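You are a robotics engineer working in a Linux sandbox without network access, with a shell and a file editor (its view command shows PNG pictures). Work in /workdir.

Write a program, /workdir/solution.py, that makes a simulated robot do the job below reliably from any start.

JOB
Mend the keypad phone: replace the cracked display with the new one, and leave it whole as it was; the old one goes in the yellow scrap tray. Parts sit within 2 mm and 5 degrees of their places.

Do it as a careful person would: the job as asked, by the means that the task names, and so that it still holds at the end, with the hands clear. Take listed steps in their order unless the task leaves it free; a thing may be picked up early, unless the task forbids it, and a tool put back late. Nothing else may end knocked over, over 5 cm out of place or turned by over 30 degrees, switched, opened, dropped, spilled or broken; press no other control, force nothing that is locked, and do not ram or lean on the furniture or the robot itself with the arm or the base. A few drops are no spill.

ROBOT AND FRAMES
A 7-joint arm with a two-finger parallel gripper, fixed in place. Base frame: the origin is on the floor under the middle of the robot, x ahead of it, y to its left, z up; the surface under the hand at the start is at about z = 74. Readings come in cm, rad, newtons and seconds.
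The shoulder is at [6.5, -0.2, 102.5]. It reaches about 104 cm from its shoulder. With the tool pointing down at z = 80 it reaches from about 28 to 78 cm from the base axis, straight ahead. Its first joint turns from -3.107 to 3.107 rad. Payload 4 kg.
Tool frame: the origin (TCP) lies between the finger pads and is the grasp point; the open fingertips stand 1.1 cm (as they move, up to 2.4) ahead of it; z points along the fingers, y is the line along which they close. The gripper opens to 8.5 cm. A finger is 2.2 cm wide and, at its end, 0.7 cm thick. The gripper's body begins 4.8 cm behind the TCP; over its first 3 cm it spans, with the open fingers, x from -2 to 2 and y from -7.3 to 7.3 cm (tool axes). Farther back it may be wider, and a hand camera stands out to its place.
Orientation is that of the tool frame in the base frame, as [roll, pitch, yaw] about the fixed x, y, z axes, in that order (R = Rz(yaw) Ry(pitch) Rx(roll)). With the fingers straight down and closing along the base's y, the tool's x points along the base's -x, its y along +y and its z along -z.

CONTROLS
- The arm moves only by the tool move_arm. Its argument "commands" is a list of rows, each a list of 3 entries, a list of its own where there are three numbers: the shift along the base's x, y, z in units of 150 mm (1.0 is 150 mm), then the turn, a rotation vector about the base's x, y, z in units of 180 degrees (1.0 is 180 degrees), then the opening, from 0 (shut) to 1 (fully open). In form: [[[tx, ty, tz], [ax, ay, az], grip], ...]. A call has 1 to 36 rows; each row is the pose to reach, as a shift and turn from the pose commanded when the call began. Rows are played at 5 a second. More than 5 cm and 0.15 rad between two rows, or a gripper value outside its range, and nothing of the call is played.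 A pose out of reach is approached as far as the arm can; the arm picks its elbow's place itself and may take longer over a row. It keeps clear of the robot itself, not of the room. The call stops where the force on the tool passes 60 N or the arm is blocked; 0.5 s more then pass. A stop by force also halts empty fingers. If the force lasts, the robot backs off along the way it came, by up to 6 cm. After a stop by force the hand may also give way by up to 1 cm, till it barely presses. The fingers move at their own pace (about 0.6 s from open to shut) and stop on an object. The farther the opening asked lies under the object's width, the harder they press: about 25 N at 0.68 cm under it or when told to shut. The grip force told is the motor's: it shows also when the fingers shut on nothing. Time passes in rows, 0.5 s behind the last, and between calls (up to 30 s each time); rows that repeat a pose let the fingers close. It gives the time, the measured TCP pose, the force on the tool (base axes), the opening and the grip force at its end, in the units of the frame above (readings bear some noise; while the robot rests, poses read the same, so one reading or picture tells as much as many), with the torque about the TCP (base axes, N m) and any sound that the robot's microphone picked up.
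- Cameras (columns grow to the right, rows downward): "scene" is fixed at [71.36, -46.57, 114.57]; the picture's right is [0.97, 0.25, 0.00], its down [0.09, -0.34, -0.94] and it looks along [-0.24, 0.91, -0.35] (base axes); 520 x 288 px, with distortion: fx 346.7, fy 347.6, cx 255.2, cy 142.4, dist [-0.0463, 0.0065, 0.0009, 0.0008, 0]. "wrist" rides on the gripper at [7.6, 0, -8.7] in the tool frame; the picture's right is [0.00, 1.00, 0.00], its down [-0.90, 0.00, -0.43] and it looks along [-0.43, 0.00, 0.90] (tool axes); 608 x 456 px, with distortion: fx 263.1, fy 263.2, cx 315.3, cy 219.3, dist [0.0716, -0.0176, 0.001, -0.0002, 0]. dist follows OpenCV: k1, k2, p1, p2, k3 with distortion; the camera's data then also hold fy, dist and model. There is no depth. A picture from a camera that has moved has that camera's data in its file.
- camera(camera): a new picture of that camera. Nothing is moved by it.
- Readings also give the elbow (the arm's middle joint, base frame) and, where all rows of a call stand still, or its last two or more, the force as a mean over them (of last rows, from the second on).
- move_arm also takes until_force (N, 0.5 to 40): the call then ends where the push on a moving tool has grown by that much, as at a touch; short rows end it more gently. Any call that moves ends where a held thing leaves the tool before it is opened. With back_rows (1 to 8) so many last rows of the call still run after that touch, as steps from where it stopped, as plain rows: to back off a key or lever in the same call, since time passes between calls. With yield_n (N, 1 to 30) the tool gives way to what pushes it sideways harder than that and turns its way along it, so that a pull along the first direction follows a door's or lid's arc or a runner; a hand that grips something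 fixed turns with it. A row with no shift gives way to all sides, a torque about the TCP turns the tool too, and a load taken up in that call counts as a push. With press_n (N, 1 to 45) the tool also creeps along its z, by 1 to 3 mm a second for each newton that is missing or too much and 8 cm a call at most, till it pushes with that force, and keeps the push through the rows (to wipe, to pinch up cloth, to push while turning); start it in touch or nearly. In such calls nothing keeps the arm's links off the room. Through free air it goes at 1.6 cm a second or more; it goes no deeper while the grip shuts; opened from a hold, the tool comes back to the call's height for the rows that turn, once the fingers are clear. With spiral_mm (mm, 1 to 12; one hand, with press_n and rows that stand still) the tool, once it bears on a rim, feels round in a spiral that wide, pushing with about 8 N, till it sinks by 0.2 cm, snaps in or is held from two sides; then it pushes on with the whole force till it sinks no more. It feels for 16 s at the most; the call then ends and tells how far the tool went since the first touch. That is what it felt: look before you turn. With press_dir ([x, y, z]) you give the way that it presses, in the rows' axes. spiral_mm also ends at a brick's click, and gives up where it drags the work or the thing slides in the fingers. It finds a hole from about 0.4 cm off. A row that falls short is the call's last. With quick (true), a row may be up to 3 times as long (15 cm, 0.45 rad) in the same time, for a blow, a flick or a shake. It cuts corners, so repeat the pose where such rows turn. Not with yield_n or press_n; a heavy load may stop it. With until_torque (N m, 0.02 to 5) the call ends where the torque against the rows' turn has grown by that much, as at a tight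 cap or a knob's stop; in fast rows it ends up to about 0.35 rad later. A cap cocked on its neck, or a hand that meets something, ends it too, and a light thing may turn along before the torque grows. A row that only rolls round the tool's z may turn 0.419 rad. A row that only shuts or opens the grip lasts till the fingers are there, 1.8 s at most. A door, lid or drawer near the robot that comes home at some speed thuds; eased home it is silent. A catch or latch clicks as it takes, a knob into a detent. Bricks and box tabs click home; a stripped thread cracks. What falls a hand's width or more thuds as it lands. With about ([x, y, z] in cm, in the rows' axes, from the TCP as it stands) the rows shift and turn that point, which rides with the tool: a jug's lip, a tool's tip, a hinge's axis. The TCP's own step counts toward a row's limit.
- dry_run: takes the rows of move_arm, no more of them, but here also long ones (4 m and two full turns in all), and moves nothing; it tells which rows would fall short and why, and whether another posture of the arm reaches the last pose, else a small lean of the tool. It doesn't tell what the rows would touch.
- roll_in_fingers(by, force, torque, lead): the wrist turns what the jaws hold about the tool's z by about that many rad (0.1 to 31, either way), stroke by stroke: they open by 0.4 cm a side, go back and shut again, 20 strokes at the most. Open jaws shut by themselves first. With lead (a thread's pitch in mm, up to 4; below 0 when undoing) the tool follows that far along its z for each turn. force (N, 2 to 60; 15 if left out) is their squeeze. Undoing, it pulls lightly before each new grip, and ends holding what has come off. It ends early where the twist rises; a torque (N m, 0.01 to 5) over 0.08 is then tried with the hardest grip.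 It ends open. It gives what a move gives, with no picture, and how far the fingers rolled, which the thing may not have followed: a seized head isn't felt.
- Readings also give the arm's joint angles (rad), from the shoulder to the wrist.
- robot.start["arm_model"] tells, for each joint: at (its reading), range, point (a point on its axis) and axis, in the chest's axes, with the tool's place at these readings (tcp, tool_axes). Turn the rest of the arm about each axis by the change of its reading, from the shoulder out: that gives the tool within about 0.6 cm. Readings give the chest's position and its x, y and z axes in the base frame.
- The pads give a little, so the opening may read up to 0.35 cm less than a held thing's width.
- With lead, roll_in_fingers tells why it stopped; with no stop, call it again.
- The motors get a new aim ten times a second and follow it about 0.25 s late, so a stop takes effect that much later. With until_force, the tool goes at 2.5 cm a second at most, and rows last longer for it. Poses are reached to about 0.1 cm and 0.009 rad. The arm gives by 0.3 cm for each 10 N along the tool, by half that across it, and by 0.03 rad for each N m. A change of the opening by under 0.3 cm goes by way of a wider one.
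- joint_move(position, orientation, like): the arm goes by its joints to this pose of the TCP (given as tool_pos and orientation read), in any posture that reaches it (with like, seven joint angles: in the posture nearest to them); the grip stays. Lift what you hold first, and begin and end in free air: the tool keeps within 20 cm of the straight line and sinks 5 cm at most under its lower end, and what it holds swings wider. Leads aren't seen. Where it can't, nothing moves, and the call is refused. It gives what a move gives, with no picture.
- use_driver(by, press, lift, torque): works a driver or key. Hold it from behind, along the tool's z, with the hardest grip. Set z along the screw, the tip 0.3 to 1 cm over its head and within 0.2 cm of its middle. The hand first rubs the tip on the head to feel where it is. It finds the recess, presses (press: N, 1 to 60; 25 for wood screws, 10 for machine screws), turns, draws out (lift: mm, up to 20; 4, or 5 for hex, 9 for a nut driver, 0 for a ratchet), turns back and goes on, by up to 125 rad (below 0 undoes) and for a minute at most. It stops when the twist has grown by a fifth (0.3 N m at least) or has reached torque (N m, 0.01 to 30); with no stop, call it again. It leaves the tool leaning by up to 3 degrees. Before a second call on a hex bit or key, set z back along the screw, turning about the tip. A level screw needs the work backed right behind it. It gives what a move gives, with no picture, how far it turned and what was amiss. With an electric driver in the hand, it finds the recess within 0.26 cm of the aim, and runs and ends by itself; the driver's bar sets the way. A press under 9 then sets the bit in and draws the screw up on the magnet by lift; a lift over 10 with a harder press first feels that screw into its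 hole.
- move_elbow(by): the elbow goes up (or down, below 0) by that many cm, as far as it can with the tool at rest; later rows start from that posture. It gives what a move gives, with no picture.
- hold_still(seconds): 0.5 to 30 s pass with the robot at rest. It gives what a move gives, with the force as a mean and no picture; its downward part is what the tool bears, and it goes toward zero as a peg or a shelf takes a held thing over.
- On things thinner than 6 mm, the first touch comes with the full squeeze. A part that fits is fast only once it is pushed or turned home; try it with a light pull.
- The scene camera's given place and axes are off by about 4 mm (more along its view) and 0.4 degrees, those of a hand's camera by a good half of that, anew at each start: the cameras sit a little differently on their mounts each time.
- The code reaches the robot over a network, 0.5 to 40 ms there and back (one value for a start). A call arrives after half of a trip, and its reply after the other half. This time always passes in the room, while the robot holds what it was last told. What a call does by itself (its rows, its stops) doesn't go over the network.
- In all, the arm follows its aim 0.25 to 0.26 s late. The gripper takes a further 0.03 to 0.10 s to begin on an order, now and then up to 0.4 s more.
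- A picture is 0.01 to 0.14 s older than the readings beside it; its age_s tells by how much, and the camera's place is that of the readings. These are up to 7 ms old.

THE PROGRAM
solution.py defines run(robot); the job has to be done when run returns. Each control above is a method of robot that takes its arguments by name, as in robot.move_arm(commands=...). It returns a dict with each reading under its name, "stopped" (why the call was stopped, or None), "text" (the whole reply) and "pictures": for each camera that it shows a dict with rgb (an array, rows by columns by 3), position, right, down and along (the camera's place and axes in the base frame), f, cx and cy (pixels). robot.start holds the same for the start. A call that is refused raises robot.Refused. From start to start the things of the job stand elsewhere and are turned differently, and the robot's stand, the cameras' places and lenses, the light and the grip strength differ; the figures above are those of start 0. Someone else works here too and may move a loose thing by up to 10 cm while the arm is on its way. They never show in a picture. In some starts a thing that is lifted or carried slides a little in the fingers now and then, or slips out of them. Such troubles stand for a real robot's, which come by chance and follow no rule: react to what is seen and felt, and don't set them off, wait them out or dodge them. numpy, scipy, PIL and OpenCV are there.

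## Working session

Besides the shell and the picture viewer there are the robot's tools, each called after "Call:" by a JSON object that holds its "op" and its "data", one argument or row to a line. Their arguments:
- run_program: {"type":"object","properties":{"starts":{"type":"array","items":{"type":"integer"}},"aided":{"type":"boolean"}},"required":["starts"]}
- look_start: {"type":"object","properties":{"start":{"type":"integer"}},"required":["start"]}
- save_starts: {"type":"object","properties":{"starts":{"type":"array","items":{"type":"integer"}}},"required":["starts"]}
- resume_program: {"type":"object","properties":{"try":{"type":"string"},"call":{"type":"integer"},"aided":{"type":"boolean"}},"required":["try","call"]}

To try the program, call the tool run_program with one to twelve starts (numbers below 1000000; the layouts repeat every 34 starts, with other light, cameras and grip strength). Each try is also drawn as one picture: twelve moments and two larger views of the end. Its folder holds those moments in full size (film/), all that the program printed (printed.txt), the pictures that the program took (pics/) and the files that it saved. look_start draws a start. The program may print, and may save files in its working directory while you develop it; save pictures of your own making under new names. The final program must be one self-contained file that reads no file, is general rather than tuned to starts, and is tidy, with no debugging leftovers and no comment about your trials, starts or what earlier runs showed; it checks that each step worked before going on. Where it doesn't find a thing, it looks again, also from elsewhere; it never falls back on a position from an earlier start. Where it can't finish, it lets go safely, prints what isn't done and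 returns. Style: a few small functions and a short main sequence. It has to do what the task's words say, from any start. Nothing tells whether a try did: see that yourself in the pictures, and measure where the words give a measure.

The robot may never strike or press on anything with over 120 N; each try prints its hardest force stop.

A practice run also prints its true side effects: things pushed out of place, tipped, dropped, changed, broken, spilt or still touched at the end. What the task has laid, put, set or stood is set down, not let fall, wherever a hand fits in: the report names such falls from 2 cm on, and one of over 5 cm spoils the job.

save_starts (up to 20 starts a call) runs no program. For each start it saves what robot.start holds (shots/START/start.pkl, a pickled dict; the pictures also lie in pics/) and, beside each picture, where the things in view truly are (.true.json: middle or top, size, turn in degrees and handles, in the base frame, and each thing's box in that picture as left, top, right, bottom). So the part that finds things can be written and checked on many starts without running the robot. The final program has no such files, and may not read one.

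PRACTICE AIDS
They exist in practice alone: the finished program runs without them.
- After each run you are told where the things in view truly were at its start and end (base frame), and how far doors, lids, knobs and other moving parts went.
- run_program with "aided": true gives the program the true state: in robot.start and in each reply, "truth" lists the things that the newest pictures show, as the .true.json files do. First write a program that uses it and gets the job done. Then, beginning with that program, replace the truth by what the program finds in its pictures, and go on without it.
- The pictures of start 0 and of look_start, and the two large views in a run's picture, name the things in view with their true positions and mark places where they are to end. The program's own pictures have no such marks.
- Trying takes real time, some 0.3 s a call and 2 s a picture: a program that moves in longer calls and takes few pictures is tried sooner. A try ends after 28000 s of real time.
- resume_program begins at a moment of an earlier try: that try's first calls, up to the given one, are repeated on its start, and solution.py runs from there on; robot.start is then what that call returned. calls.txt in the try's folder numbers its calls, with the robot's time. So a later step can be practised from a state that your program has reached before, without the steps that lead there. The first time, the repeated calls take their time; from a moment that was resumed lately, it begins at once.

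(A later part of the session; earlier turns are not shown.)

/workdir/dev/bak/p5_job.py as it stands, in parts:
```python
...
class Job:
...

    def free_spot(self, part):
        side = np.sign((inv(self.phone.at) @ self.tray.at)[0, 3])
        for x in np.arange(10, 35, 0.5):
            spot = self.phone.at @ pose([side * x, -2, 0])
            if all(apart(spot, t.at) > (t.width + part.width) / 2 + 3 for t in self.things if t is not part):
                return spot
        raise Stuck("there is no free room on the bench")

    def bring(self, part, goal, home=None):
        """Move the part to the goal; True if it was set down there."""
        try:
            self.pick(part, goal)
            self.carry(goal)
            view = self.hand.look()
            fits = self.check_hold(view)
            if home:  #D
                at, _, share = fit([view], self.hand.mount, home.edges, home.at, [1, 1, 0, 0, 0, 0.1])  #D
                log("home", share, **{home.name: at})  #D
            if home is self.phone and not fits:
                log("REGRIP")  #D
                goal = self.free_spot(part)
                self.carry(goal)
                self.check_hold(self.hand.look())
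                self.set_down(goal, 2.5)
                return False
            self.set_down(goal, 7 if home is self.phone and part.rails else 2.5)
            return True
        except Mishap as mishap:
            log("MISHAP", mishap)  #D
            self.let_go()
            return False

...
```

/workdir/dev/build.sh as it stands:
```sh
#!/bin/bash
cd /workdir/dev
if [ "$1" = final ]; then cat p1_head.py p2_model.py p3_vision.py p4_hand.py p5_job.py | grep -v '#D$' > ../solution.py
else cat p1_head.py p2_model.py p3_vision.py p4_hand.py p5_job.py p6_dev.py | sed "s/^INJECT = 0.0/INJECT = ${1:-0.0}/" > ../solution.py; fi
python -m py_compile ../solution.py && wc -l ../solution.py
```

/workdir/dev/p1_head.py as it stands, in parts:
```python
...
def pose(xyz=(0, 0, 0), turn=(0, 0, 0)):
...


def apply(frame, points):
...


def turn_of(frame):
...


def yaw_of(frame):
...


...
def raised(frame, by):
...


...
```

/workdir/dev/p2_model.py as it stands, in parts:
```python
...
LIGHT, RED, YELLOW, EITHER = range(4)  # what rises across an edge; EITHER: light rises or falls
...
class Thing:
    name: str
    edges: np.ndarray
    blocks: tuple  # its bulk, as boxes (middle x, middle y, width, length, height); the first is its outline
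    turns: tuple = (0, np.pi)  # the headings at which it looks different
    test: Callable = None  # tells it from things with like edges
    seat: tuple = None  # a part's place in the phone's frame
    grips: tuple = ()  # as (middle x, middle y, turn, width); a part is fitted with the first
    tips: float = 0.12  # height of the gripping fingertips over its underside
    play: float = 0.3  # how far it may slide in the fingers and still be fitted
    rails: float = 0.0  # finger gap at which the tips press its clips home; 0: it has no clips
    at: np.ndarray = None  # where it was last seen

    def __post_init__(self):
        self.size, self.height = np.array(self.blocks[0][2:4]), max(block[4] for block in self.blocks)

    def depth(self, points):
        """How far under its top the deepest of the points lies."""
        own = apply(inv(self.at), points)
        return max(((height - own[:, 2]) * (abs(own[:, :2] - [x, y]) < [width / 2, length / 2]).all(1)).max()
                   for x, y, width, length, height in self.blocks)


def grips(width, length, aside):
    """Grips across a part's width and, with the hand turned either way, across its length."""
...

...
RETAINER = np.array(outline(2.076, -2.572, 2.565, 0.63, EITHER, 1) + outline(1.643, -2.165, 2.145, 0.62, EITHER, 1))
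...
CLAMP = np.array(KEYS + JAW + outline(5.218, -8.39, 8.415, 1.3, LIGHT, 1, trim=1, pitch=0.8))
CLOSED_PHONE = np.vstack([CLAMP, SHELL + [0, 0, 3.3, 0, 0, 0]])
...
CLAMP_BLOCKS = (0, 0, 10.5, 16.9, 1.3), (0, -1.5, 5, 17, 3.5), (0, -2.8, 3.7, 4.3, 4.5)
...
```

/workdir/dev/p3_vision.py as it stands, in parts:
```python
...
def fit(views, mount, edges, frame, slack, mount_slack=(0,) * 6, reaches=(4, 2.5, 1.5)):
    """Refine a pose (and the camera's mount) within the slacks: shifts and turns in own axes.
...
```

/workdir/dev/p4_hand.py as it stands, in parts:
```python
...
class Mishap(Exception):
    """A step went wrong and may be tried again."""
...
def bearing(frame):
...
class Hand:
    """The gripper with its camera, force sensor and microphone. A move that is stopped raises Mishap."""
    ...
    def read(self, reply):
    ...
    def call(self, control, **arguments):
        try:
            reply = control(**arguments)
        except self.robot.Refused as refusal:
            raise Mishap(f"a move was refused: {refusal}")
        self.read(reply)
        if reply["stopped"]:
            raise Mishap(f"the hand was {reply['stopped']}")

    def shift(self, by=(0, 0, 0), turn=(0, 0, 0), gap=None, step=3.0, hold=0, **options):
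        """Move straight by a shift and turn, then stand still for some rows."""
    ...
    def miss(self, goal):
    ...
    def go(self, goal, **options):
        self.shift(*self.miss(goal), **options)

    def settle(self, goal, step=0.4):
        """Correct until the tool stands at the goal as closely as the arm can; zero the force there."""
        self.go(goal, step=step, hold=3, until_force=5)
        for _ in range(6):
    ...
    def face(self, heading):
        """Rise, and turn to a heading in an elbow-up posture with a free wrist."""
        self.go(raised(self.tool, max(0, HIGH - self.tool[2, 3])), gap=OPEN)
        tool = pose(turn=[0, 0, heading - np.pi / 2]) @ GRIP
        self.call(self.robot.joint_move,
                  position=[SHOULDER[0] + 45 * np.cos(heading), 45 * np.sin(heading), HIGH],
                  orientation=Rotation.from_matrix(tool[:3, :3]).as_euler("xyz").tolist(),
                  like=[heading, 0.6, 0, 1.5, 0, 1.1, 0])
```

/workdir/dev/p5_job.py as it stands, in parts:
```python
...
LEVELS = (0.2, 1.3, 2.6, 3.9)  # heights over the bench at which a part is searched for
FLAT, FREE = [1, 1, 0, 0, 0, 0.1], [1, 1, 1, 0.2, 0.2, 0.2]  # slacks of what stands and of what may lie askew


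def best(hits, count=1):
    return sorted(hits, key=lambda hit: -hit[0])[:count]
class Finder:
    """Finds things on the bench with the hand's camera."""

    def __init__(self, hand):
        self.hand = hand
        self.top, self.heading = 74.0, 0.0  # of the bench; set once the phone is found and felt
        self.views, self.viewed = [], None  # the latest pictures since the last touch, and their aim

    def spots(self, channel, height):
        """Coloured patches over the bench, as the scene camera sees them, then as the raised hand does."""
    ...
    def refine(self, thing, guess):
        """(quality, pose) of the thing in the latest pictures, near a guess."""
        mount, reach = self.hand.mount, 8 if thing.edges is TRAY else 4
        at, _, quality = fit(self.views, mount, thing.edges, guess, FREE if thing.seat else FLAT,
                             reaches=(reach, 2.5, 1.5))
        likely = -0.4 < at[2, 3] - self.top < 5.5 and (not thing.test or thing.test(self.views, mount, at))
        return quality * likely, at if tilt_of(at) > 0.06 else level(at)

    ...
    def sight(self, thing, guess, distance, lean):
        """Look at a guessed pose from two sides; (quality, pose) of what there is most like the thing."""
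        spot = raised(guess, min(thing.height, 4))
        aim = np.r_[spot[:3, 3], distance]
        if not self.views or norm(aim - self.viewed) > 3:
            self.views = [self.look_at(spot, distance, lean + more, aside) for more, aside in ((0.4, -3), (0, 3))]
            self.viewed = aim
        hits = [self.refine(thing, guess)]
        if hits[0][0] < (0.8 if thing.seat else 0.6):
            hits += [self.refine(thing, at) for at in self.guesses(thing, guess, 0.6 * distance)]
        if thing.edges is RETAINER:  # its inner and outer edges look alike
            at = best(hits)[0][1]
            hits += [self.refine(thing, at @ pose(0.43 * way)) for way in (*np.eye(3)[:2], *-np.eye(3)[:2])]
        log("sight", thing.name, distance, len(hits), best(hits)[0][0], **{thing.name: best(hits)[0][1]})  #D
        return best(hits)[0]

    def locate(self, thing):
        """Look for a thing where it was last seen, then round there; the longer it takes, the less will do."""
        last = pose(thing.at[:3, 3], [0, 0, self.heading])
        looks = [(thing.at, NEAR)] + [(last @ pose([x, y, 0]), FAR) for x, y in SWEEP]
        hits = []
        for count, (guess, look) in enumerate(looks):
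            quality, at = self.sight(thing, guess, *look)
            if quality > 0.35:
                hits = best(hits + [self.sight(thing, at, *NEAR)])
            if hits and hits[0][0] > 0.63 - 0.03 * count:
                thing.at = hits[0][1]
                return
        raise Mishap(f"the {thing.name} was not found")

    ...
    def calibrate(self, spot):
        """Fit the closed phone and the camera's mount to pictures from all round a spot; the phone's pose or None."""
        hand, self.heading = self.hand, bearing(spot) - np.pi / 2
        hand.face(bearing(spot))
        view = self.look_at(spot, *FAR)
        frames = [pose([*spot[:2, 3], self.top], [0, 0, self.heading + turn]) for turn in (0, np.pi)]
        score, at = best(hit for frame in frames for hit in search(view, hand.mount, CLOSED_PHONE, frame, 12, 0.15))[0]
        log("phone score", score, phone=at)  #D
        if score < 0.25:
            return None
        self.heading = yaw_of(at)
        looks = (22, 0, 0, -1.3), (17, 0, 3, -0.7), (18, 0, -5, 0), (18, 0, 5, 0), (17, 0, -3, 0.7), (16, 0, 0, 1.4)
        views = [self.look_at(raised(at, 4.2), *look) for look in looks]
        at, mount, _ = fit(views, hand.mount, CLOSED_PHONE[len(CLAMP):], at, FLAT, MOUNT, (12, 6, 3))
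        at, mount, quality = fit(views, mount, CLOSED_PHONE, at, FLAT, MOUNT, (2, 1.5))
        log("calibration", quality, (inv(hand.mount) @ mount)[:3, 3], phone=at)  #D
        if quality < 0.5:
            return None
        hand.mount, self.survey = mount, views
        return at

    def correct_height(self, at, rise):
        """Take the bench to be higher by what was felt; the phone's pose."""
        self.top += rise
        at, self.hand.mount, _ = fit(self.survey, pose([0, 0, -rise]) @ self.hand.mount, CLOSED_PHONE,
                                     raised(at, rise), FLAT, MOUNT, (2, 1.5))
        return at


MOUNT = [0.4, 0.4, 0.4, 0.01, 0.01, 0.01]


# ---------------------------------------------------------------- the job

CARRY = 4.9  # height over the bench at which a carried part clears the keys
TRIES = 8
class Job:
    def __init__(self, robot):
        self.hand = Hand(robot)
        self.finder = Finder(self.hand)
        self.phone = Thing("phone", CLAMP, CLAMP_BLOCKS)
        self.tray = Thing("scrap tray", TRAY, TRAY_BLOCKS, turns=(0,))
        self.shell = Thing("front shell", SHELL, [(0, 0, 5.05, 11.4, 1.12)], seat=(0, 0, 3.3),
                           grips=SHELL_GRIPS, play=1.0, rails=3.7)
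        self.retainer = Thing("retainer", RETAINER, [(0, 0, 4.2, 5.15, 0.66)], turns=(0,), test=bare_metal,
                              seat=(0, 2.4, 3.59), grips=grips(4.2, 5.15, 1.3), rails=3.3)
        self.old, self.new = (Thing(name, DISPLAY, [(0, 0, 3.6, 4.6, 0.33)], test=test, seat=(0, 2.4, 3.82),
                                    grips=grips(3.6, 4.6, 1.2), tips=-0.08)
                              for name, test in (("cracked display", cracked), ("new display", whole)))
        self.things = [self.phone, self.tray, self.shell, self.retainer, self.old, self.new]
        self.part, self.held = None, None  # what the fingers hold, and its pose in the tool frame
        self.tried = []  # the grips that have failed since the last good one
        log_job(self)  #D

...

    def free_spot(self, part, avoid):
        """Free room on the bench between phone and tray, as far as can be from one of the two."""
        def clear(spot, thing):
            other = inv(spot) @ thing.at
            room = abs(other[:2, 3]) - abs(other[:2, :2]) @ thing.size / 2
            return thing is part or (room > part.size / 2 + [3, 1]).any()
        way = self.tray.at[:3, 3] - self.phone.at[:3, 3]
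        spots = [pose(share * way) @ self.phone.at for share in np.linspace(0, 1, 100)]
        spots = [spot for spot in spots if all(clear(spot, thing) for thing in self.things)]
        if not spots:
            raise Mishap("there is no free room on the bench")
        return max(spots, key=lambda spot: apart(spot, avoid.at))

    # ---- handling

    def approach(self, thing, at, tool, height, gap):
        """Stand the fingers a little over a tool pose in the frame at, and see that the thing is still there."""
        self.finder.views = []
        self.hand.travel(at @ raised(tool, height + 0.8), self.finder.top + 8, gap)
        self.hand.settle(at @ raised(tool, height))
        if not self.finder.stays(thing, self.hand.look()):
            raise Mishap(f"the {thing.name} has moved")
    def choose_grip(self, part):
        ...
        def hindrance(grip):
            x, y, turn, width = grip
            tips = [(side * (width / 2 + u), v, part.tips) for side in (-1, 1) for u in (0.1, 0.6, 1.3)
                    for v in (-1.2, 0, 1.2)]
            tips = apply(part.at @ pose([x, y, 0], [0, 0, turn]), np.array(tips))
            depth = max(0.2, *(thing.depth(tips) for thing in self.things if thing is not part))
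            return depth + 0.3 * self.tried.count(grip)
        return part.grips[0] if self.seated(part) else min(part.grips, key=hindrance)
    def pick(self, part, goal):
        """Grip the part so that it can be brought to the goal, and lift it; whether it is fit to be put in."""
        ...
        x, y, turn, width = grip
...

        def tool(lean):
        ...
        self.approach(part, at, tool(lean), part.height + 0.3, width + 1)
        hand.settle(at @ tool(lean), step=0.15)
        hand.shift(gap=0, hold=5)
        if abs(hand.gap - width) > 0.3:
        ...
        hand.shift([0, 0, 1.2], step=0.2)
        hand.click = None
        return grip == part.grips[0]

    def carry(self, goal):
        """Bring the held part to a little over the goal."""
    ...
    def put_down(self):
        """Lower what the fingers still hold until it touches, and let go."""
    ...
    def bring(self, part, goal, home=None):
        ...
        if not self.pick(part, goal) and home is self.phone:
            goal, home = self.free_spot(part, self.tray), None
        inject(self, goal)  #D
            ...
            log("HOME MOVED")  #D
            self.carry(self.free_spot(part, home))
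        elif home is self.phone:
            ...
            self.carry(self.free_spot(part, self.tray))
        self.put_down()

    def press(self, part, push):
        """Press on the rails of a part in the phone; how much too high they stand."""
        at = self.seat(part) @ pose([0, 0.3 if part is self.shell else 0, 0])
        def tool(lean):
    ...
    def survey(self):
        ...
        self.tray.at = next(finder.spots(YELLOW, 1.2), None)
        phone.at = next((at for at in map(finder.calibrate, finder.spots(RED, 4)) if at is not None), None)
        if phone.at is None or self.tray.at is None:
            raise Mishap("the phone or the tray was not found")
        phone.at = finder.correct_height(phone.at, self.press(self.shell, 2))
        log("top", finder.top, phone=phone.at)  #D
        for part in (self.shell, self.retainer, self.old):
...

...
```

```bash
cd /workdir; cat dev/ev.py dev/off.py; ls runs; ls runs/016* | head -30; python dev/ev.py 016 | cut -c1-220 | head -150
```

```text
import sys,re,glob
import numpy as np
def nums(s): return [np.array(x.split(),float) for x in re.findall(r'\[([-\d. e]+)\]',s)]
for d in sorted(sum((glob.glob('/workdir/runs/%s*'%a) for a in sys.argv[1:]),[])):
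    P=open(d+'/printed.txt').read().strip().split('\n')
    print('==',d.split('/')[-1], P[-1][:200], len(open(d+'/calls.txt').read().split('\n')))
    try: L=open(d+'/log.txt').read().split('\n')
    except: continue
    snaps=''; mins={}
    for l in L:
        w=l.split()
        if not w: continue
        show=False
        if 'heard: ' in l and re.fullmatch(r"\s+#\d+ \['heard: (pop|snap)'\]",l): snaps+=l.split(': ')[1][0]; continue
        if w[1] in('MISHAP','REGRIP','HOME','INJECT'): show=True
        if w[1].startswith('['): show=not re.search('force on the tool changed',l) and 'left the tool' not in l
        if w[1]=='MOVED': show=True
        if w[1]=='pick': show=not l.endswith('grip 0')
        if 'injected' in l: show=False
        q=re.search(r' (-?\d\.\d\d) ',l); q=q and float(q[1])
        if w[1]=='held':
            n=nums(l); show=np.abs(n[0]).max()>0.25 or np.abs(n[1]).max()>2.5 or q<.6
        if w[1] in('held','stays','calibration'): mins[w[1]]=min(mins.get(w[1],9),q)
        if w[1]=='sight':
            n=nums(l); err=np.abs(n[2]).max() if len(n)>2 else 0
            show=(err>.25 and q>.45 and l.endswith('tilt 0')) or (err<.25 and q<.63)
        if w[1]=='top': mins['top']=w[2]
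        if w[1]=='phone': mins['score']=w[3]
        if w[1]=='lowered': n=nums(l); show=abs(float(w[2]))>0.2 or np.abs(n[0][:2]).max()>3.5
        if w[1]=='pressed': show=abs(float(w[2]))>0.07
        if w[1]=='OFF': n=nums(l); show=0.12<np.abs(n[0]).max()<3 and np.abs(n[0][:2]).max()<3
        if show: print(' ',re.sub('; the comm.*|the hand was stopped in |by as much as was asked','',re.sub(' +',' ',l))[:150])
    print('  ',snaps,mins)
import pickle,sys
for f in ('p1_head.py','p2_model.py','p3_vision.py'): exec(open('/workdir/dev/'+f).read())
np.set_printoptions(precision=3,suppress=True,linewidth=200)
def toolpose(d):
    T=np.eye(4); T[:3,:3]=Rotation.from_euler('xyz',d['orientation']).as_matrix(); T[:3,3]=d['tool_pos']; return T
def lv(f):
    d=pickle.load(open(f,'rb')); v=View(d['pic'],toolpose(d)); v.truth={t['name']:t for t in d.get('truth') or []}; v.rgb=d['pic']['rgb']; v.gap=d['gap']; v.name=f.split('/')[-1][:-4]; return v
M0=np.eye(4); M0[:3,:3]=Rotation.from_matrix(np.array([[0,1,0],[-.9029,0,-.43],[-.43,0,.9029]]).T).as_matrix(); M0[:3,3]=[7.56,0,-8.75]
def draw(v,mount,edges,T,z=3,pad=25):
    uv=v.project(apply(T,edges[:,:3]),mount); lo=np.maximum(uv.min(0)-pad,0).astype(int); hi=np.minimum(uv.max(0)+pad,[608,456]).astype(int)
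    im=cv2.resize(np.ascontiguousarray(v.rgb[lo[1]:hi[1],lo[0]:hi[0],::-1]),None,fx=z,fy=z,interpolation=cv2.INTER_CUBIC)
    for p in (uv-lo+.5)*z-.5: cv2.circle(im,(int(round(p[0])),int(round(p[1]))),1,(0,255,0),-1)
    cv2.putText(im,v.name,(4,14),0,.5,(0,255,255))
    return im
def sheet(ims,n,out='/workdir/pics/a.png'):
    h=max(i.shape[0] for i in ims); w=max(i.shape[1] for i in ims)
    S=np.zeros((h*((len(ims)+n-1)//n),w*n,3),np.uint8)
    for k,i in enumerate(ims): S[h*(k//n):h*(k//n)+i.shape[0],w*(k%n):w*(k%n)+i.shape[1]]=i
    cv2.imwrite(out,S)
def lw(f):
    d=pickle.load(open(f,'rb')); v=View(d['pic'],d['tool']); v.truth={t['name']:t for t in d.get('truth') or []}; v.rgb=d['pic']['rgb']; v.gap=d['gap']; v.name=f.split('/')[-1][:-4]; v.mount=d['mount']; v.phone=d['phone']; v.pic=d['pic']; return v
def dv(A,B): X=inv(A)@B; return np.r_[X[:3,3],np.degrees(turn_of(X))]
def draw2(v,mount,edges,T,z=2,pad=15,tag=''):
    uv=v.project(apply(T,edges[:,:3]),mount); px,n,seen=find_edges(v,mount,edges,T,1.5); ok=seen&(abs(((px-uv)*n).sum(1))<.8)
    lo=np.maximum(uv.min(0)-pad,0).astype(int); hi=np.minimum(uv.max(0)+pad,[608,456]).astype(int)
    im=cv2.resize(np.ascontiguousarray(v.rgb[lo[1]:hi[1],lo[0]:hi[0],::-1]),None,fx=z,fy=z,interpolation=cv2.INTER_CUBIC)
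    for p,o in zip((uv-lo+.5)*z-.5,ok): cv2.circle(im,(int(round(p[0])),int(round(p[1]))),1,(0,255,0) if o else (0,0,255),-1)
    cv2.putText(im,v.name+' %.2f '%ok.mean()+tag,(4,14),0,.5,(0,255,255)); return im
def truepose(v,name):
    t=v.truth[name]; return pose([*t['centre'][:2],t['foot_top_z'][0]],[0,0,np.radians(t['yaw'])])
002_start1
004_start7
005_start7
006_start7
007_start7
008_start7
009_start14
010_start14
011_start14
012_start14
012_start18
013_start0
013_start1
013_start2
013_start3
013_start4
013_start5
013_start6
013_start7
014_start31
014_start8
015_start10
015_start11
015_start12
015_start13
015_start15
015_start16
015_start17
015_start19
015_start21
015_start22
015_start28
015_start9
016_start15
016_start20
016_start23
016_start24
016_start25
016_start26
runs/016_start15:
calls.txt
film
film.png
log.txt
moves.txt
pics
printed.txt
solution.py
v007.pkl
v010.pkl
v013.pkl
v016.pkl
v019.pkl
v022.pkl
v025.pkl
v033.pkl
v045.pkl
v048.pkl
v056.pkl
v065.pkl
v070.pkl
v073.pkl
v076.pkl
v079.pkl
v082.pkl
v085.pkl
v088.pkl
v091.pkl
v094.pkl
== 016_start15 Not done: take off the front shell; take off the retainer; put the cracked display in the tray; put in the new display; clip on the retainer; clip on the front shell 375
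  #65 INJECT front shell [ 1.7 -0.1] -> [ 2.5 -0.1 3.4] yaw -2.00 tilt 40
  #73 sight phone 17 13 0.57 rel [ 0.04 -0. 0. ] [ 0. 0. -0.] ERR [ 0.03 0.15 -0. ] yaw -0.2 tilt 0
  #73 sight phone 17 13 0.57 rel [ 0.04 -0. 0. ] [ 0. 0. -0.] ERR [ 0.03 0.15 -0. ] yaw -0.2 tilt 0
  #85 sight phone 17 13 0.56 rel [ 0.02 -0. 0. ] [ 0. 0. -0.] ERR [ 0. 0.15 -0. ] yaw -0.2 tilt 0
  #91 sight phone 27 13 0.47 rel [ 0. -0. 0.] [0. 0. 0.1] ERR [-0.02 0.15 -0. ] yaw -0.0 tilt 0
  #97 sight phone 17 13 0.56 rel [ 0. -0. 0.] [ 0. 0. -0.] ERR [-0.01 0.15 -0. ] yaw -0.2 tilt 0
  #103 sight phone 27 13 0.51 rel [ 0.06 -0.84 0. ] [0. 0. 0.1] ERR [ 0.05 -0.68 -0. ] yaw -0.1 tilt 0
  #109 sight phone 17 13 0.55 rel [ 0.02 -0.01 0. ] [ 0. 0. -0.1] ERR [ 0.01 0.14 -0. ] yaw -0.2 tilt 0
  #109 pick front shell lean 0.00 grip 2
  #116 MISHAP row 9: the force on the tool changed 
  #125 sight phone 17 13 0.60 rel [-0.03 0. 0. ] [0. 0. 0.2] ERR [-0.01 0.15 -0. ] yaw -0.0 tilt 0
  #125 sight phone 17 13 0.60 rel [-0.03 0. 0. ] [0. 0. 0.2] ERR [-0.01 0.15 -0. ] yaw -0.0 tilt 0
  #137 sight phone 17 13 0.55 rel [-0.04 0.01 0. ] [0. 0. 0.1] ERR [-0.01 0.16 -0. ] yaw -0.1 tilt 0
  #149 pick front shell lean 0.00 grip 3
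  #157 MISHAP row 9: the force on the tool changed 
  #166 sight phone 17 13 0.57 rel [0. 0.01 0. ] [ 0. 0. -0.1] ERR [-0. 0.16 -0. ] yaw -0.2 tilt 0
  #166 sight phone 17 13 0.57 rel [0. 0.01 0. ] [ 0. 0. -0.1] ERR [-0. 0.16 -0. ] yaw -0.2 tilt 0
  #178 sight phone 17 13 0.57 rel [ 0. -0. 0.] [ 0. 0. -0.3] ERR [-0.01 0.15 -0. ] yaw -0.3 tilt 0
  #184 sight phone 27 13 0.48 rel [-1.2 -0.01 0. ] [0. 0. 0.3] ERR [-1.21 0.13 -0. ] yaw 0.2 tilt 0
  #190 sight phone 17 13 0.56 rel [-0. 0.01 0. ] [ 0. 0. -0.2] ERR [-0.01 0.16 -0. ] yaw -0.3 tilt 0
  #196 sight phone 27 13 0.47 rel [ 0.03 -0.81 0. ] [ 0. 0. -0.2] ERR [ 0.04 -0.66 -0. ] yaw -0.2 tilt 0
  #208 MISHAP row 11: the force on the tool changed 
  #217 sight phone 17 13 0.58 rel [-0. 0.01 0. ] [ 0. 0. -0.1] ERR [-0.01 0.17 -0. ] yaw -0.2 tilt 0
  #217 sight phone 17 13 0.58 rel [-0. 0.01 0. ] [ 0. 0. -0.1] ERR [-0.01 0.17 -0. ] yaw -0.2 tilt 0
  #229 sight phone 17 13 0.58 rel [-0.01 -0. 0. ] [ 0. 0. -0.1] ERR [-0.01 0.15 -0. ] yaw -0.3 tilt 0
  #241 sight phone 17 13 0.58 rel [-0.01 -0.01 0. ] [ 0. 0. -0.1] ERR [-0.01 0.15 -0. ] yaw -0.3 tilt 0
  #241 pick front shell lean 0.00 grip 4
  #248 MISHAP row 8: the force on the tool changed 
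  #257 sight phone 17 13 0.60 rel [0.01 0. 0. ] [0. 0. 0.] ERR [-0. 0.15 -0. ] yaw -0.2 tilt 0
  #257 sight phone 17 13 0.60 rel [0.01 0. 0. ] [0. 0. 0.] ERR [-0. 0.15 -0. ] yaw -0.2 tilt 0
  #269 sight phone 17 13 0.56 rel [-0.01 0.02 0. ] [0. 0. 0.] ERR [-0.02 0.17 -0. ] yaw -0.2 tilt 0
  #275 sight phone 27 13 0.57 rel [-0.01 0.01 0. ] [0. 0. 0.1] ERR [-0.02 0.15 -0. ] yaw -0.2 tilt 0
  #281 sight phone 17 13 0.55 rel [-0. 0.02 0. ] [ 0. 0. -0.1] ERR [-0.01 0.16 -0. ] yaw -0.3 tilt 0
  #281 pick front shell lean 0.00 grip 1
  #290 MISHAP row 9: the force on the tool changed 
  #299 sight phone 17 13 0.59 rel [-0.01 0.01 0. ] [0. 0. 0.] ERR [-0.01 0.15 -0. ] yaw -0.2 tilt 0
  #299 sight phone 17 13 0.59 rel [-0.01 0.01 0. ] [0. 0. 0.] ERR [-0.01 0.15 -0. ] yaw -0.2 tilt 0
  #311 sight phone 17 13 0.58 rel [-0. 0. 0.] [ 0. 0. -0.1] ERR [-0.01 0.15 -0. ] yaw -0.3 tilt 0
  #317 sight phone 27 13 0.52 rel [-0.03 -0. 0. ] [0. 0. 0.] ERR [-0.03 0.15 -0. ] yaw -0.2 tilt 0
  #323 sight phone 17 13 0.59 rel [-0.02 0.01 0. ] [ 0. 0. -0.1] ERR [-0.02 0.16 -0. ] yaw -0.3 tilt 0
  #323 pick front shell lean 0.00 grip 2
  #331 MISHAP row 11: the force on the tool changed 
  #340 sight phone 17 13 0.58 rel [0.01 0.02 0. ] [ 0. 0. -0.] ERR [-0.01 0.17 -0. ] yaw -0.2 tilt 0
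  #340 sight phone 17 13 0.58 rel [0.01 0.02 0. ] [ 0. 0. -0.] ERR [-0.01 0.17 -0. ] yaw -0.2 tilt 0
  #352 sight phone 17 13 0.56 rel [-0.01 0. 0. ] [ 0. 0. -0.1] ERR [-0.02 0.16 -0. ] yaw -0.3 tilt 0
  #358 sight phone 27 13 0.56 rel [-0.02 -0.03 0. ] [ 0. 0. -0.] ERR [-0.03 0.12 -0. ] yaw -0.2 tilt 0
  #364 sight phone 17 13 0.57 rel [-0.01 -0.01 0. ] [ 0. 0. -0.1] ERR [-0.02 0.15 -0. ] yaw -0.3 tilt 0
  #371 MISHAP row 9: the force on the tool changed 
   p {'score': '0.51', 'calibration': 0.86, 'stays': 0.6, 'top': '74.00'}
== 016_start20 Not done: clip on the retainer; clip on the front shell 583
  #94 INJECT retainer [15.6 0.4] -> [15.5 0.5 0.3] yaw -1.00 tilt 0
  #135 INJECT cracked display [3.6 2.2] -> [6.5 2.6 0.9] yaw 0.00 tilt 26
  #179 pick cracked display lean 0.00 grip 3
   #195 MOVED cracked display [60.5, 18.4, 75.2] [60.5, 18.4, 74.6] -45.0 -45.0 0
  #243 INJECT new display [-3.8 0.6] -> [-7.7 0.7 0.9] yaw 36.00 tilt 15
  #306 pick retainer lean 0.00 grip 3
  #351 INJECT retainer [2. 2.2] -> [4.3 2. 3.5] yaw 179.00 tilt 107
   #351 MOVED display retainer [37.7, 44.3, 77.5] [39.0, 42.9, 75.6] 134.0 135.0 172
  #371 pick retainer lean 0.00 grip 5
   #385 MOVED display retainer [39.0, 42.9, 75.6] [38.8, 42.7, 75.6] 135.0 135.0 172
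   #424 MOVED display retainer [46.1, 32.9, 74.3] [45.7, 33.2, 74.4] 135.0 136.0 179
  #435 REGRIP
   #439 MOVED display retainer [45.9, 33.1, 74.6] [45.9, 33.2, 74.3] 134.0 134.0 180
  #472 held retainer 0.84 [-0.05 0.17 -0.35] [3.7 0.9 0.1] rel [-0.19 2.6 4.49] [3.7 0.7 0.3] ERR [ 0.01 0.18 -0.14] yaw -179.8 tilt 175
  #472 REGRIP
   #476 MOVED display retainer [46.2, 32.9, 74.7] [46.1, 32.8, 74.3] 135.0 136.0 180
  #511 held retainer 0.87 [-0.05 0.08 -0.11] [-7.8 -0.9 -0.4] rel [-0.1 2.39 4.7 ] [-8.1 -1. -0.1] ERR [ 0.02 0.05 -0.23] yaw -179.1 tilt 180
  #511 REGRIP
   #515 MOVED display retainer [46.4, 32.9, 74.7] [46.5, 33.0, 74.3] 135.0 135.0 180
   #531 MOVED display retainer [46.5, 33.0, 74.3] [53.4, 32.1, 74.3] 135.0 139.0 180
  #538 MISHAP the retainer has moved
  #560 pick retainer lean 0.00 grip 1
   pp {'score': '0.52', 'calibration': 0.85, 'stays': 0.06, 'top': '73.97', 'held': 0.7}
== 016_start23 Not done: put the cracked display in the tray; put in the new display; clip on the retainer; clip on the front shell 529
  #60 INJECT front shell [5.1 0. ] -> [5.1 0. 2. ] yaw 1.00 tilt 0
  #80 pick front shell lean 0.00 grip 3
  #128 INJECT retainer [4.5 1.9] -> [6.2 2.6 1.2] yaw 0.00 tilt 27
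  #178 pick retainer lean 0.00 grip 3
  #228 INJECT cracked display [2.4 2.2] -> [6.8 2.6 0.9] yaw 180.00 tilt 156
  #290 pick cracked display lean -0.32 grip 5
  #292 MISHAP row 7: the force on the tool changed 
  #331 pick cracked display lean -0.36 grip 7
  #336 MISHAP the cracked display has moved
  #375 pick cracked display lean 0.36 grip 8
  #380 MISHAP the cracked display has moved
  #419 pick cracked display lean 0.12 grip 1
  #422 MISHAP row 4: the force on the tool changed 
  #461 pick cracked display lean 0.32 grip 6
  #463 MISHAP row 7: the force on the tool changed 
  #491 pick cracked display lean -0.34 grip 3
  #493 MISHAP row 6: the force on the tool changed 
  #519 pick cracked display lean 0.34 grip 4
  #525 MISHAP the cracked display has moved
   pp {'score': '0.56', 'calibration': 0.88, 'stays': 0.12, 'top': '73.99'}
== 016_start24 Not done: put the cracked display in the tray; put in the new display; clip on the retainer; clip on the front shell 469
  #92 INJECT retainer [17.1 0.4] -> [16.8 0.2 0.3] yaw -5.00 tilt 0
  #134 INJECT cracked display [5.8 2.1] -> [7.7 2.1 0.9] yaw 181.00 tilt 156
  #178 pick cracked display lean 0.00 grip 5
  #180 MISHAP row 7: the force on the tool changed 
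  #221 pick cracked display lean 0.00 grip 6
   #236 MOVED phone keypad [34.7, 47.5, 78.1] [34.6, 47.4, 78.6] -45.0 -45.0 3
   #236 MOVED clamped keypad phone [36.7, 49.4, 76.0] [36.5, 49.3, 76.4] -45.0 -45.0 3
   #237 MOVED phone keypad [34.6, 47.4, 78.6] [35.1, 47.7, 81.2] -45.0 -45.0 19
   #237 MOVED clamped keypad phone [36.5, 49.3, 76.4] [36.4, 49.1, 78.4] -45.0 -45.0 19
   #238 MOVED phone keypad [35.1, 47.7, 81.2] [48.3, 36.6, 81.0] -45.0 -4.0 17
   #238 MOVED display retainer [48.7, 37.7, 74.3] [50.2, 34.7, 74.3] -50.0 -68.0 0
   #238 MOVED red front shell [44.7, 41.8, 74.6] [47.2, 38.5, 74.6] -44.0 -68.0 0
   #238 MOVED clamped keypad phone [36.4, 49.1, 78.4] [48.5, 38.6, 78.3] -45.0 -4.0 17
   #239 ['out of reach, approached as far as the arm can: row 7 (row 7: joint 7 at its end (1 is at the shoulder); short by 1.4 cm and 0.07 rad)']
   #240 ['out of reach, approached as far as the arm can: row 1 (row 1: joint 7 at its end (1 is at the shoulder); short by 0.6 cm and 0.017 rad)']
  #242 HOME MOVED
   #243 ['out of reach, approached as far as the arm can: row 1 (row 1: joint 7 at its end (1 is at the shoulder); short by 0.8 cm and 0.105 rad)']
   #244 ['out of reach, approached as far as the arm can: row 1 (row 1: joint 7 at its end (1 is at the shoulder); short by 0.5 cm and 0.07 rad)']
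   #245 MOVED phone keypad [48.2, 36.7, 80.8] [48.3, 35.4, 78.9] -4.0 -3.0 0
   #245 MOVED clamped keypad phone [48.3, 38.7, 78.1] [48.4, 38.1, 76.9] -4.0 -3.0 0
   #248 ['out of reach, approached as far as the arm can: row 1 (row 1: joint 7 at its end (1 is at the shoulder); short by 0.9 cm and 0.122 rad)']
   #251 ['out of reach, approached as far as the arm can: row 1 (row 1: joint 7 at its end (1 is at the shoulder); short by 1.2 cm and 0.122 rad)']
   #254 ['out of reach, approached as far as the arm can: row 1 (row 1: joint 7 at its end (1 is at the shoulder); short by 1.0 cm and 0.122 rad)']
   #257 ['out of reach, approached as far as the arm can: row 1 (row 1: joint 7 at its end (1 is at the shoulder); short by 1.2 cm and 0.122 rad)']
   #260 ['out of reach, approached as far as the arm can: row 1 (row 1: joint 7 at its end (1 is at the shoulder); short by 0.6 cm and 0.122 rad)']
   #263 ['out of reach, approached as far as the arm can: row 1 (row 1: joint 7 at its end (1 is at the shoulder); short by 0.7 cm and 0.122 rad)']
   #266 ['out of reach, approached as far as the arm can: row 1 (row 1: joint 7 at its end (1 is at the shoulder); short by 1.5 cm and 0.122 rad)']
   #269 ['out of reach, approached as far as the arm can: row 1 (row 1: joint 7 at its end (1 is at the shoulder); short by 1.8 cm and 0.122 rad)']
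   #272 ['out of reach, approached as far as the arm can: row 1 (row 1: joint 7 at its end (1 is at the shoulder); short by 1.2 cm and 0.122 rad)']
   #275 ['out of reach, approached as far as the arm can: row 1 (row 1: joint 7 at its end (1 is at the shoulder); short by 1.4 cm and 0.122 rad)']
   #278 ['out of reach, approached as far as the arm can: row 1 (row 1: joint 7 at its end (1 is at the shoulder); short by 0.7 cm and 0.122 rad)']
   #281 ['out of reach, approached as far as the arm can: row 1 (row 1: joint 7 at its end (1 is at the shoulder); short by 0.4 cm and 0.122 rad)']
   #284 ['out of reach, approached as far as the arm can: row 1 (row 1: joint 7 at its end (1 is at the shoulder); short by 2.1 cm and 0.122 rad)']
   #287 ['out of reach, approached as far as the arm can: row 1 (row 1: joint 7 at its end (1 is at the shoulder); short by 2.4 cm and 0.122 rad)']
  #289 MISHAP the scrap tray was not found
   #292 ['out of reach, approached as far as the arm can: row 1 (row 1: joint 7 at its end (1 is at the shoulder); short by 0.8 cm and 0.122 rad)']
   #295 ['out of reach, approached as far as the arm can: row 1 (row 1: joint 7 at its end (1 is at the shoulder); short by 1.1 cm and 0.122 rad)']
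   #298 ['out of reach, approached as far as the arm can: row 1 (row 1: joint 7 at its end (1 is at the shoulder); short by 1.0 cm and 0.122 rad)']
   #301 ['out of reach, approached as far as the arm can: row 1 (row 1: joint 7 at its end (1 is at the shoulder); short by 1.3 cm and 0.122 rad)']
   #304 ['out of reach, approached as far as the arm can: row 1 (row 1: joint 7 at its end (1 is at the shoulder); short by 0.6 cm and 0.122 rad)']
   #307 ['out of reach, approached as far as the arm can: row 1 (row 1: joint 7 at its end (1 is at the shoulder); short by 0.7 cm and 0.122 rad)']
   #310 ['out of reach, approached as far as the arm can: row 1 (row 1: joint 7 at its end (1 is at the shoulder); short by 1.5 cm and 0.122 rad)']
   #313 ['out of reach, approached as far as the arm can: row 1 (row 1: joint 7 at its end (1 is at the shoulder); short by 1.8 cm and 0.122 rad)']
   #316 ['out of reach, approached as far as the arm can: row 1 (row 1: joint 7 at its end (1 is at the shoulder); short by 1.2 cm and 0.122 rad)']
   #319 ['out of reach, approached as far as the arm can: row 1 (row 1: joint 7 at its end (1 is at the shoulder); short by 1.3 cm and 0.122 rad)']
   #322 ['out of reach, approached as far as the arm can: row 1 (row 1: joint 7 at its end (1 is at the shoulder); short by 0.6 cm and 0.122 rad)']
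   #325 ['out of reach, approached as far as the arm can: row 1 (row 1: joint 7 at its end (1 is at the shoulder); short by 0.4 cm and 0.122 rad)']
   #328 ['out of reach, approached as far as the arm can: row 1 (row 1: joint 7 at its end (1 is at the shoulder); short by 2.1 cm and 0.122 rad)']
   #331 ['out of reach, approached as far as the arm can: row 1 (row 1: joint 7 at its end (1 is at the shoulder); short by 2.3 cm and 0.122 rad)']
  #333 MISHAP the scrap tray was not found
   #336 ['out of reach, approached as far as the arm can: row 1 (row 1: joint 7 at its end (1 is at the shoulder); short by 0.9 cm and 0.122 rad)']
   #339 ['out of reach, approached as far as the arm can: row 1 (row 1: joint 7 at its end (1 is at the shoulder); short by 1.1 cm and 0.122 rad)']
   #342 ['out of reach, approached as far as the arm can: row 1 (row 1: joint 7 at its end (1 is at the shoulder); short by 0.9 cm and 0.122 rad)']
   #345 ['out of reach, approached as far as the arm can: row 1 (row 1: joint 7 at its end (1 is at the shoulder); short by 1.2 cm and 0.122 rad)']
```

View /workdir/start0/pics/000_scene.png

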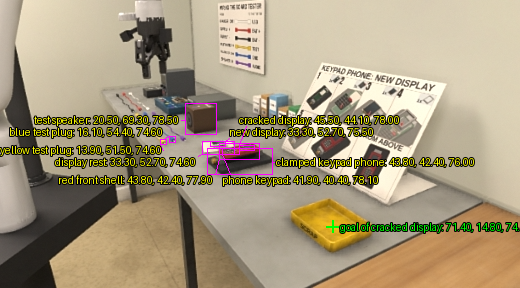

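```bash
cd /workdir/dev; cp p2_model.py p4_hand.py p5_job.py bak/ 2>/dev/null; grep -h "out of reach" ../runs/01[2-5]*/log.txt | head; grep -h "gripped" ../runs/015*/log.txt | head -8; sed -n 40,70p ../runs/015_start9/moves.txt | cut -c1-170
```

```text
#56 gripped 5.04 [ 0.17 -0.17  0.16] [-0.01  0.04  0.07]
#85 gripped 4.14 [-0.89  0.39  0.54] [ 0.01  0.02 -0.01]
#126 gripped 3.61 [ 0.15  0.04 -0.04] [-0.   -0.02  0.04]
#182 gripped 3.58 [-0.02  0.09 -0.07] [ 0.   -0.02  0.01]
#224 gripped 4.19 [ 0.21 -0.14  0.35] [0.   0.04 0.01]
#298 gripped 5.04 [0.16 0.34 0.17] [-0.01  0.02 -0.01]
#55 gripped 5.05 [-0.13  0.36  0.2 ] [-0.    0.06 -0.05]
#86 gripped 4.17 [-0.12 -0.01  0.15] [-0.01  0.05  0.06]
69 89.4 [ 7.88 -2.23  7.01] [22.9 -0.1  0.4] F [ 0.7 -0.4  0.4] gap 8.52 [47.5  42.07 81.99] 
70 90.3 [ 7.83 -2.22  7.02] [22.8 -0.   0.3] F [-0.1 -0.1 -0.2] gap 8.52 [47.47 42.12 82.  ] 
72 91.7 [13.97 -0.19  6.98] [0.3 0.  0.4] F [-0.3 -0.9 -0.3] gap 8.52 [53.54 39.5  82.05] 
73 92.6 [13.94 -0.2   6.98] [ 0.3 -0.1  0.4] F [-0.3 -0.   0.1] gap 8.52 [53.51 39.52 82.05] 
75 95.1 [-2.91 -0.12  9.2 ] [22.8  0.3  0.5] F [-0.9 -0.6 -0.2] gap 8.52 [41.38 51.2  84.18] 
76 96.8 [-2.9  -0.12  9.19] [22.8  0.3  0.5] F [-0.  0.  0.] gap 8.52 [41.38 51.19 84.17] 
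78 98.2 [ 3.01  2.02 10.16] [ 0.1 -0.2  0.5] F [-0.4  0.  -0.3] gap 8.52 [47.36 48.82 85.23] 
79 99.1 [ 3.02  2.02 10.13] [ 0.1 -0.2  0.5] F [-0.2 -0.1 -0.1] gap 8.52 [47.37 48.82 85.2 ] 
81 100.5 [-0.05  2.54  5.81] [-0.4 -0.1  0.6] F [-0.3 -1.1 -0.3] gap 5.22 [45.58 51.36 81.84] 
82 101.2 [-0.08  2.46  5.7 ] [0.3 0.2 0.1] F [ 0.1 -0.7 -0.8] gap 5.22 [45.49 51.3  81.73] 
83 102.9 [0.08 2.31 4.84] [-0.3  0.   0.2] F [ 0.1 -0.2 -0. ] gap 5.22 [45.51 51.1  80.87] 
84 104.2 [0.05 2.44 4.86] [-0.3  0.   0.2] F [-0.  -0.4  0.1] gap 5.22 [45.58 51.22 80.89] 
85 105.5 [-0.01  2.37  4.86] [-0.3  0.   0.2] F [-0.  -0.4  0.3] gap 5.22 [45.49 51.21 80.89] 
86 106.4 [-0.    2.37  4.84] [-0.3  0.   0.2] F [-0.2  0.3 -0.2] gap 5.22 [45.49 51.2  80.87] 
88 109.0 [-0.09  2.41  3.94] [ 0.2 -0.2  0.7] F [ 0.2  0.1 -0.4] gap 5.22 [45.44 51.29 79.97] 
89 110.3 [0.04 2.37 3.93] [ 0.2 -0.2  0.2] F [ 0.3  0.4 -0.4] gap 5.22 [45.5  51.17 79.96] 
90 112.2 [0.03 2.37 3.75] [ 0.2 -0.3  0.2] F [-0.2 -0.2  0.2] gap 4.16 [45.49 51.17 79.96] 
91 113.9 [0.12 2.33 5.11] [ 0.2 -0.2  0.2] F [-0.6  0.4  0.2] gap 4.16 [45.53 51.08 81.32] ['heard: pop']
92 115.9 [18.35  0.15  4.86] [ 0.2 -0.1 -0.2] F [-1.   0.9 -0. ] gap 4.16 [56.85 36.62 81.07] 
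93 117.2 [18.69  0.35  3.13] [ 0.2 -0.2 -0.3] F [ 0.1 -0.1  0.3] gap 4.16 [57.23 36.53 79.34] 
94 123.7 [18.72  0.25  0.25] [ 0.2 -0.2 -0.3] F [-0.5  0.5  0.9] gap 4.16 [57.18 36.44 76.46] 
95 125.2 [18.87  0.31  0.15] [ 0.2 -0.2 -0.3] F [-0.2 -0.5 -0.2] gap 4.16 [57.33 36.37 76.36] ["stopped in row 5: the force on the tool changed by as much as was asked; t
96 126.7 [18.86  0.3   0.31] [ 0.2 -0.2 -0.3] F [-0.1 -0.5  0.2] gap 5.14 [57.32 36.37 76.36] 
97 127.8 [18.77  0.28  2.32] [ 0.2 -0.2 -0.3] F [-0.5  0.6 -1.2] gap 5.14 [57.24 36.42 78.37] 
98 128.9 [18.84  0.36  6.02] [ 0.2 -0.2 -0.3] F [-0.2 -0.3 -0.1] gap 5.14 [57.34 36.43 82.07] 
99 130.3 [15.72 -2.17  7.01] [23.2 -0.4  0.9] F [-0.6 -0.1 -0.3] gap 8.54 [53.05 36.55 81.99] 
100 131.2 [15.69 -2.16  6.95] [23.1 -0.3  0.9] F [-0.4 -0.4  0.1] gap 8.54 [53.04 36.58 81.93] 
102 132.6 [22.05  0.14  6.93] [-0.2  0.4  0.4] F [ 0.   0.4 -0. ] gap 8.54 [59.47 33.99 82.  ] 
103 133.5 [22.05  0.13  6.93] [-0.1  0.3  0.4] F [-0.3 -0.2  0.4] gap 8.54 [59.46 33.98 82.  ] 
105 135.7 [35.4  -2.32  7.92] [23.  -0.3  0.6] F [ 0.4 -1.1 -0. ] gap 8.54 [66.83 22.5  82.9 ] 
106 136.7 [35.41 -2.35  7.88] [23.  -0.3  0.6] F [-0.4 -0.2  0.3] gap 8.54 [66.82 22.48 82.86] 
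```

```bash
cd /workdir/dev; python - <<'EOF'
import re
def sub(f, a, b, n=1):
    s=open(f).read(); assert s.count(a)>=1, (f,a); open(f,'w').write(s.replace(a,b) if n==0 else s.replace(a,b,n))
# model
sub('p2_model.py', '''    grips: tuple = ()  # as''', '''    park: tuple = None  # where a part is laid down meanwhile, out of the way of the others
    grips: tuple = ()  # as''')
# hand
sub('p4_hand.py', '''            raise Mishap(f"the hand was {reply['stopped']}")''', '''            raise Mishap("the hand was " + reply["stopped"].split(";")[0])''')
sub('p4_hand.py', '''        self.shift(*self.miss(goal), **options)
''', '''        self.shift(*self.miss(goal), **options)
        by, turn = self.miss(goal)
        if norm(by) > 1.2 or norm(turn) > 0.1:
            raise Mishap("a pose is out of reach")
''')
f='p5_job.py'
sub(f, '''FLAT, FREE = [1, 1, 0, 0, 0, 0.1], [1, 1, 1, 0.2, 0.2, 0.2]  # slacks of what stands and of what may lie askew
''', '''FLAT, FREE = [1, 1, 0, 0, 0, 0.1], [1, 1, 1, 0.2, 0.2, 0.2]  # slacks of what stands and of what may lie askew
MOUNT = [0.4, 0.4, 0.4, 0.01, 0.01, 0.01]  # slack of the camera on the hand
TILTS = [pose(turn=sign * 0.4 * way) for way in np.eye(3)[:2] for sign in (-1, 1)]
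''')
sub(f, '''

MOUNT = [0.4, 0.4, 0.4, 0.01, 0.01, 0.01]


''', '''

''')
sub(f, '''    def __init__(self, hand):
        self.hand = hand
        self.top,''', '''    def __init__(self, hand, phone):
        self.hand, self.phone = hand, phone
        self.top,''')
sub(f, '''        likely = -0.4 < at[2, 3] - self.top < 5.5 and (not thing.test or thing.test(self.views, mount, at))
''', '''        likely = not thing.seat or (-0.4 < at[2, 3] - self.top < 5.5
                                    and self.phone.depth(apply(at, thing.edges[:, :3])) < 0.8
                                    and (not thing.test or thing.test(self.views, mount, at)))
''')
sub(f, '''        if thing.edges is RETAINER:  # its''', '''        if thing.seat and best(hits)[0][0] < 0.75:
            hits += [self.refine(thing, at @ tilt) for _, at in best(hits, 3) for tilt in TILTS]
        if thing.edges is RETAINER:  # its''')
sub(f, '''            if hits and hits[0][0] > 0.63 - 0.03 * count:''', '''            if hits and hits[0][0] > (max(0.57, 0.63 - 0.03 * count) if thing.seat else 0.52):''')
sub(f, '''        hand.mount, self.survey = mount, views
''', '''        hand.mount, self.views = mount, views
''')
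sub(f, '''    def correct_height(self, at, rise):
        """Take the bench to be higher by what was felt; the phone's pose."""
        self.top += rise
        at, self.hand.mount, _ = fit(self.survey, pose([0, 0, -rise]) @ self.hand.mount, CLOSED_PHONE,
                                     raised(at, rise), FLAT, MOUNT, (2, 1.5))
        return at
''', '''    def correct_height(self, views, rise):
        """Take the phone in the pictures, and the bench, to be higher by what was felt."""
        self.top += rise
        self.phone.at, self.hand.mount, _ = fit(views, raised(self.hand.mount, -rise), CLOSED_PHONE,
                                                raised(self.phone.at, rise), FLAT, MOUNT, (2, 1.5))
''')
sub(f, '''spot; the phone's pose or None."""''', '''spot; the pictures, if it is there."""''')
sub(f, '''        hand.mount, self.views = mount, views
        return at
''', '''        hand.mount, self.phone.at = mount, at
        return views
''')
sub(f, '''        self.hand = Hand(robot)
        self.finder = Finder(self.hand)
        self.phone = Thing("phone", CLAMP, CLAMP_BLOCKS)
''', '''        self.phone = Thing("phone", CLAMP, CLAMP_BLOCKS)
''')
sub(f, '''seat=(0, 0, 3.3),
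''', '''seat=(0, 0, 3.3), park=(19, -7),
''')
sub(f, '''seat=(0, 2.4, 3.59), grips''', '''seat=(0, 2.4, 3.59), park=(11, -4), grips''')
sub(f, '''                                    grips=grips(3.6, 4.6, 1.2), tips=-0.08)''', '''                                    park=(11, 2.5), grips=grips(3.6, 4.6, 1.2), tips=-0.08)''')
sub(f, '''        self.part, self.held = None, None  # what''', '''        self.hand = Hand(robot)
        self.finder = Finder(self.hand, self.phone)
        self.bench = None  # the phone's first place, with x toward the tray's side
        self.part, self.held = None, None  # what''')
s=open(f).read()
a=s.index('    def free_spot('); b=s.index('    # ---- handling')
s=s[:a]+'''    def free_spot(self, part):
        """The free room on the bench between phone and tray that is nearest to the part's parking place."""
        def clear(spot, thing):
            other = inv(spot) @ thing.at
            room = abs(other[:2, 3]) - abs(other[:2, :2]) @ thing.size / 2
            return thing is part or (room > part.size / 2 + [2.5, 1]).any()
        for x, y in sorted(np.mgrid[9:30:0.5, -9:5:0.5].reshape(2, -1).T, key=lambda xy: norm(xy - part.park)):
            spot = pose(apply(self.bench, np.array([x, y, 0])), turn_of(self.phone.at))
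            if all(clear(spot, thing) for thing in self.things):
                return spot
        raise Mishap("there is no free room on the bench")

'''+s[b:]
s=s.replace('self.free_spot(part, self.tray)','self.free_spot(part)').replace('self.free_spot(part, home)','self.free_spot(part)')
open(f,'w').write(s)
sub(f, '''            return depth + 0.3 * self.tried.count(grip)''', '''            twisted = abs(yaw_of(inv(self.phone.at) @ part.at) + turn) > 2.2
            return depth + twisted + 0.3 * self.tried.count(grip)''')
sub(f, '''        hand.settle(at @ tool(lean), step=0.15)
''', '''        with suppress(Mishap):  # a touch ends the way down
            hand.settle(at @ tool(lean), step=0.15)
        if norm(hand.miss(at @ tool(lean))[0]) > part.height - part.tips - 0.15:
            raise Mishap(f"the fingers did not get down beside the {part.name}")
''')
sub(f, '''        hand.click = None
''', '''        hand.click = None
        if hand.force[2] < -5:
            raise Mishap(f"the {part.name} does not come free")
''')
sub(f, '''        phone.at = next((at for at in map(finder.calibrate, finder.spots(RED, 4)) if at is not None), None)
        if phone.at is None or self.tray.at is None:
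            raise Mishap("the phone or the tray was not found")
        phone.at = finder.correct_height(phone.at, self.press(self.shell, 2))
''', '''        views = next(filter(None, map(finder.calibrate, finder.spots(RED, 4))), None)
        if not views or self.tray.at is None:
            raise Mishap("the phone or the tray was not found")
        finder.correct_height(views, self.press(self.shell, 2))
        self.bench = phone.at @ np.diag([np.sign((inv(phone.at) @ self.tray.at)[0, 3]), 1, 1, 1])
''')
sub(f, '''                self.put_down()
        return False''', '''                self.put_down()
                with suppress(Mishap):
                    self.hand.face(bearing(self.hand.tool))
        return False''')
EOF
grep -n "mount, -rise\|raised" p5_job.py | head -5; bash build.sh 0.7
```

```text
24:        """Coloured patches over the bench, as the scene camera sees them, then as the raised hand does."""
35:        self.hand.travel(raised(tool, max(0, floor - tool[2, 3])), floor, OPEN)
59:        spot = raised(guess, min(thing.height, 4))
107:        views = [self.look_at(raised(at, 4.2), *look) for look in looks]
119:        self.phone.at, self.hand.mount, _ = fit(views, raised(self.hand.mount, -rise), CLOSED_PHONE,
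907 ../solution.py
```

```bash
cd /workdir/dev; sed -i 's/self.go(raised(self.tool, max(0, HIGH - self.tool\[2, 3\])), gap=OPEN)/self.go(raised(self.tool, max(0, HIGH - self.tool[2, 3])))/' p4_hand.py; bash build.sh 0
```

```text
907 ../solution.py
```

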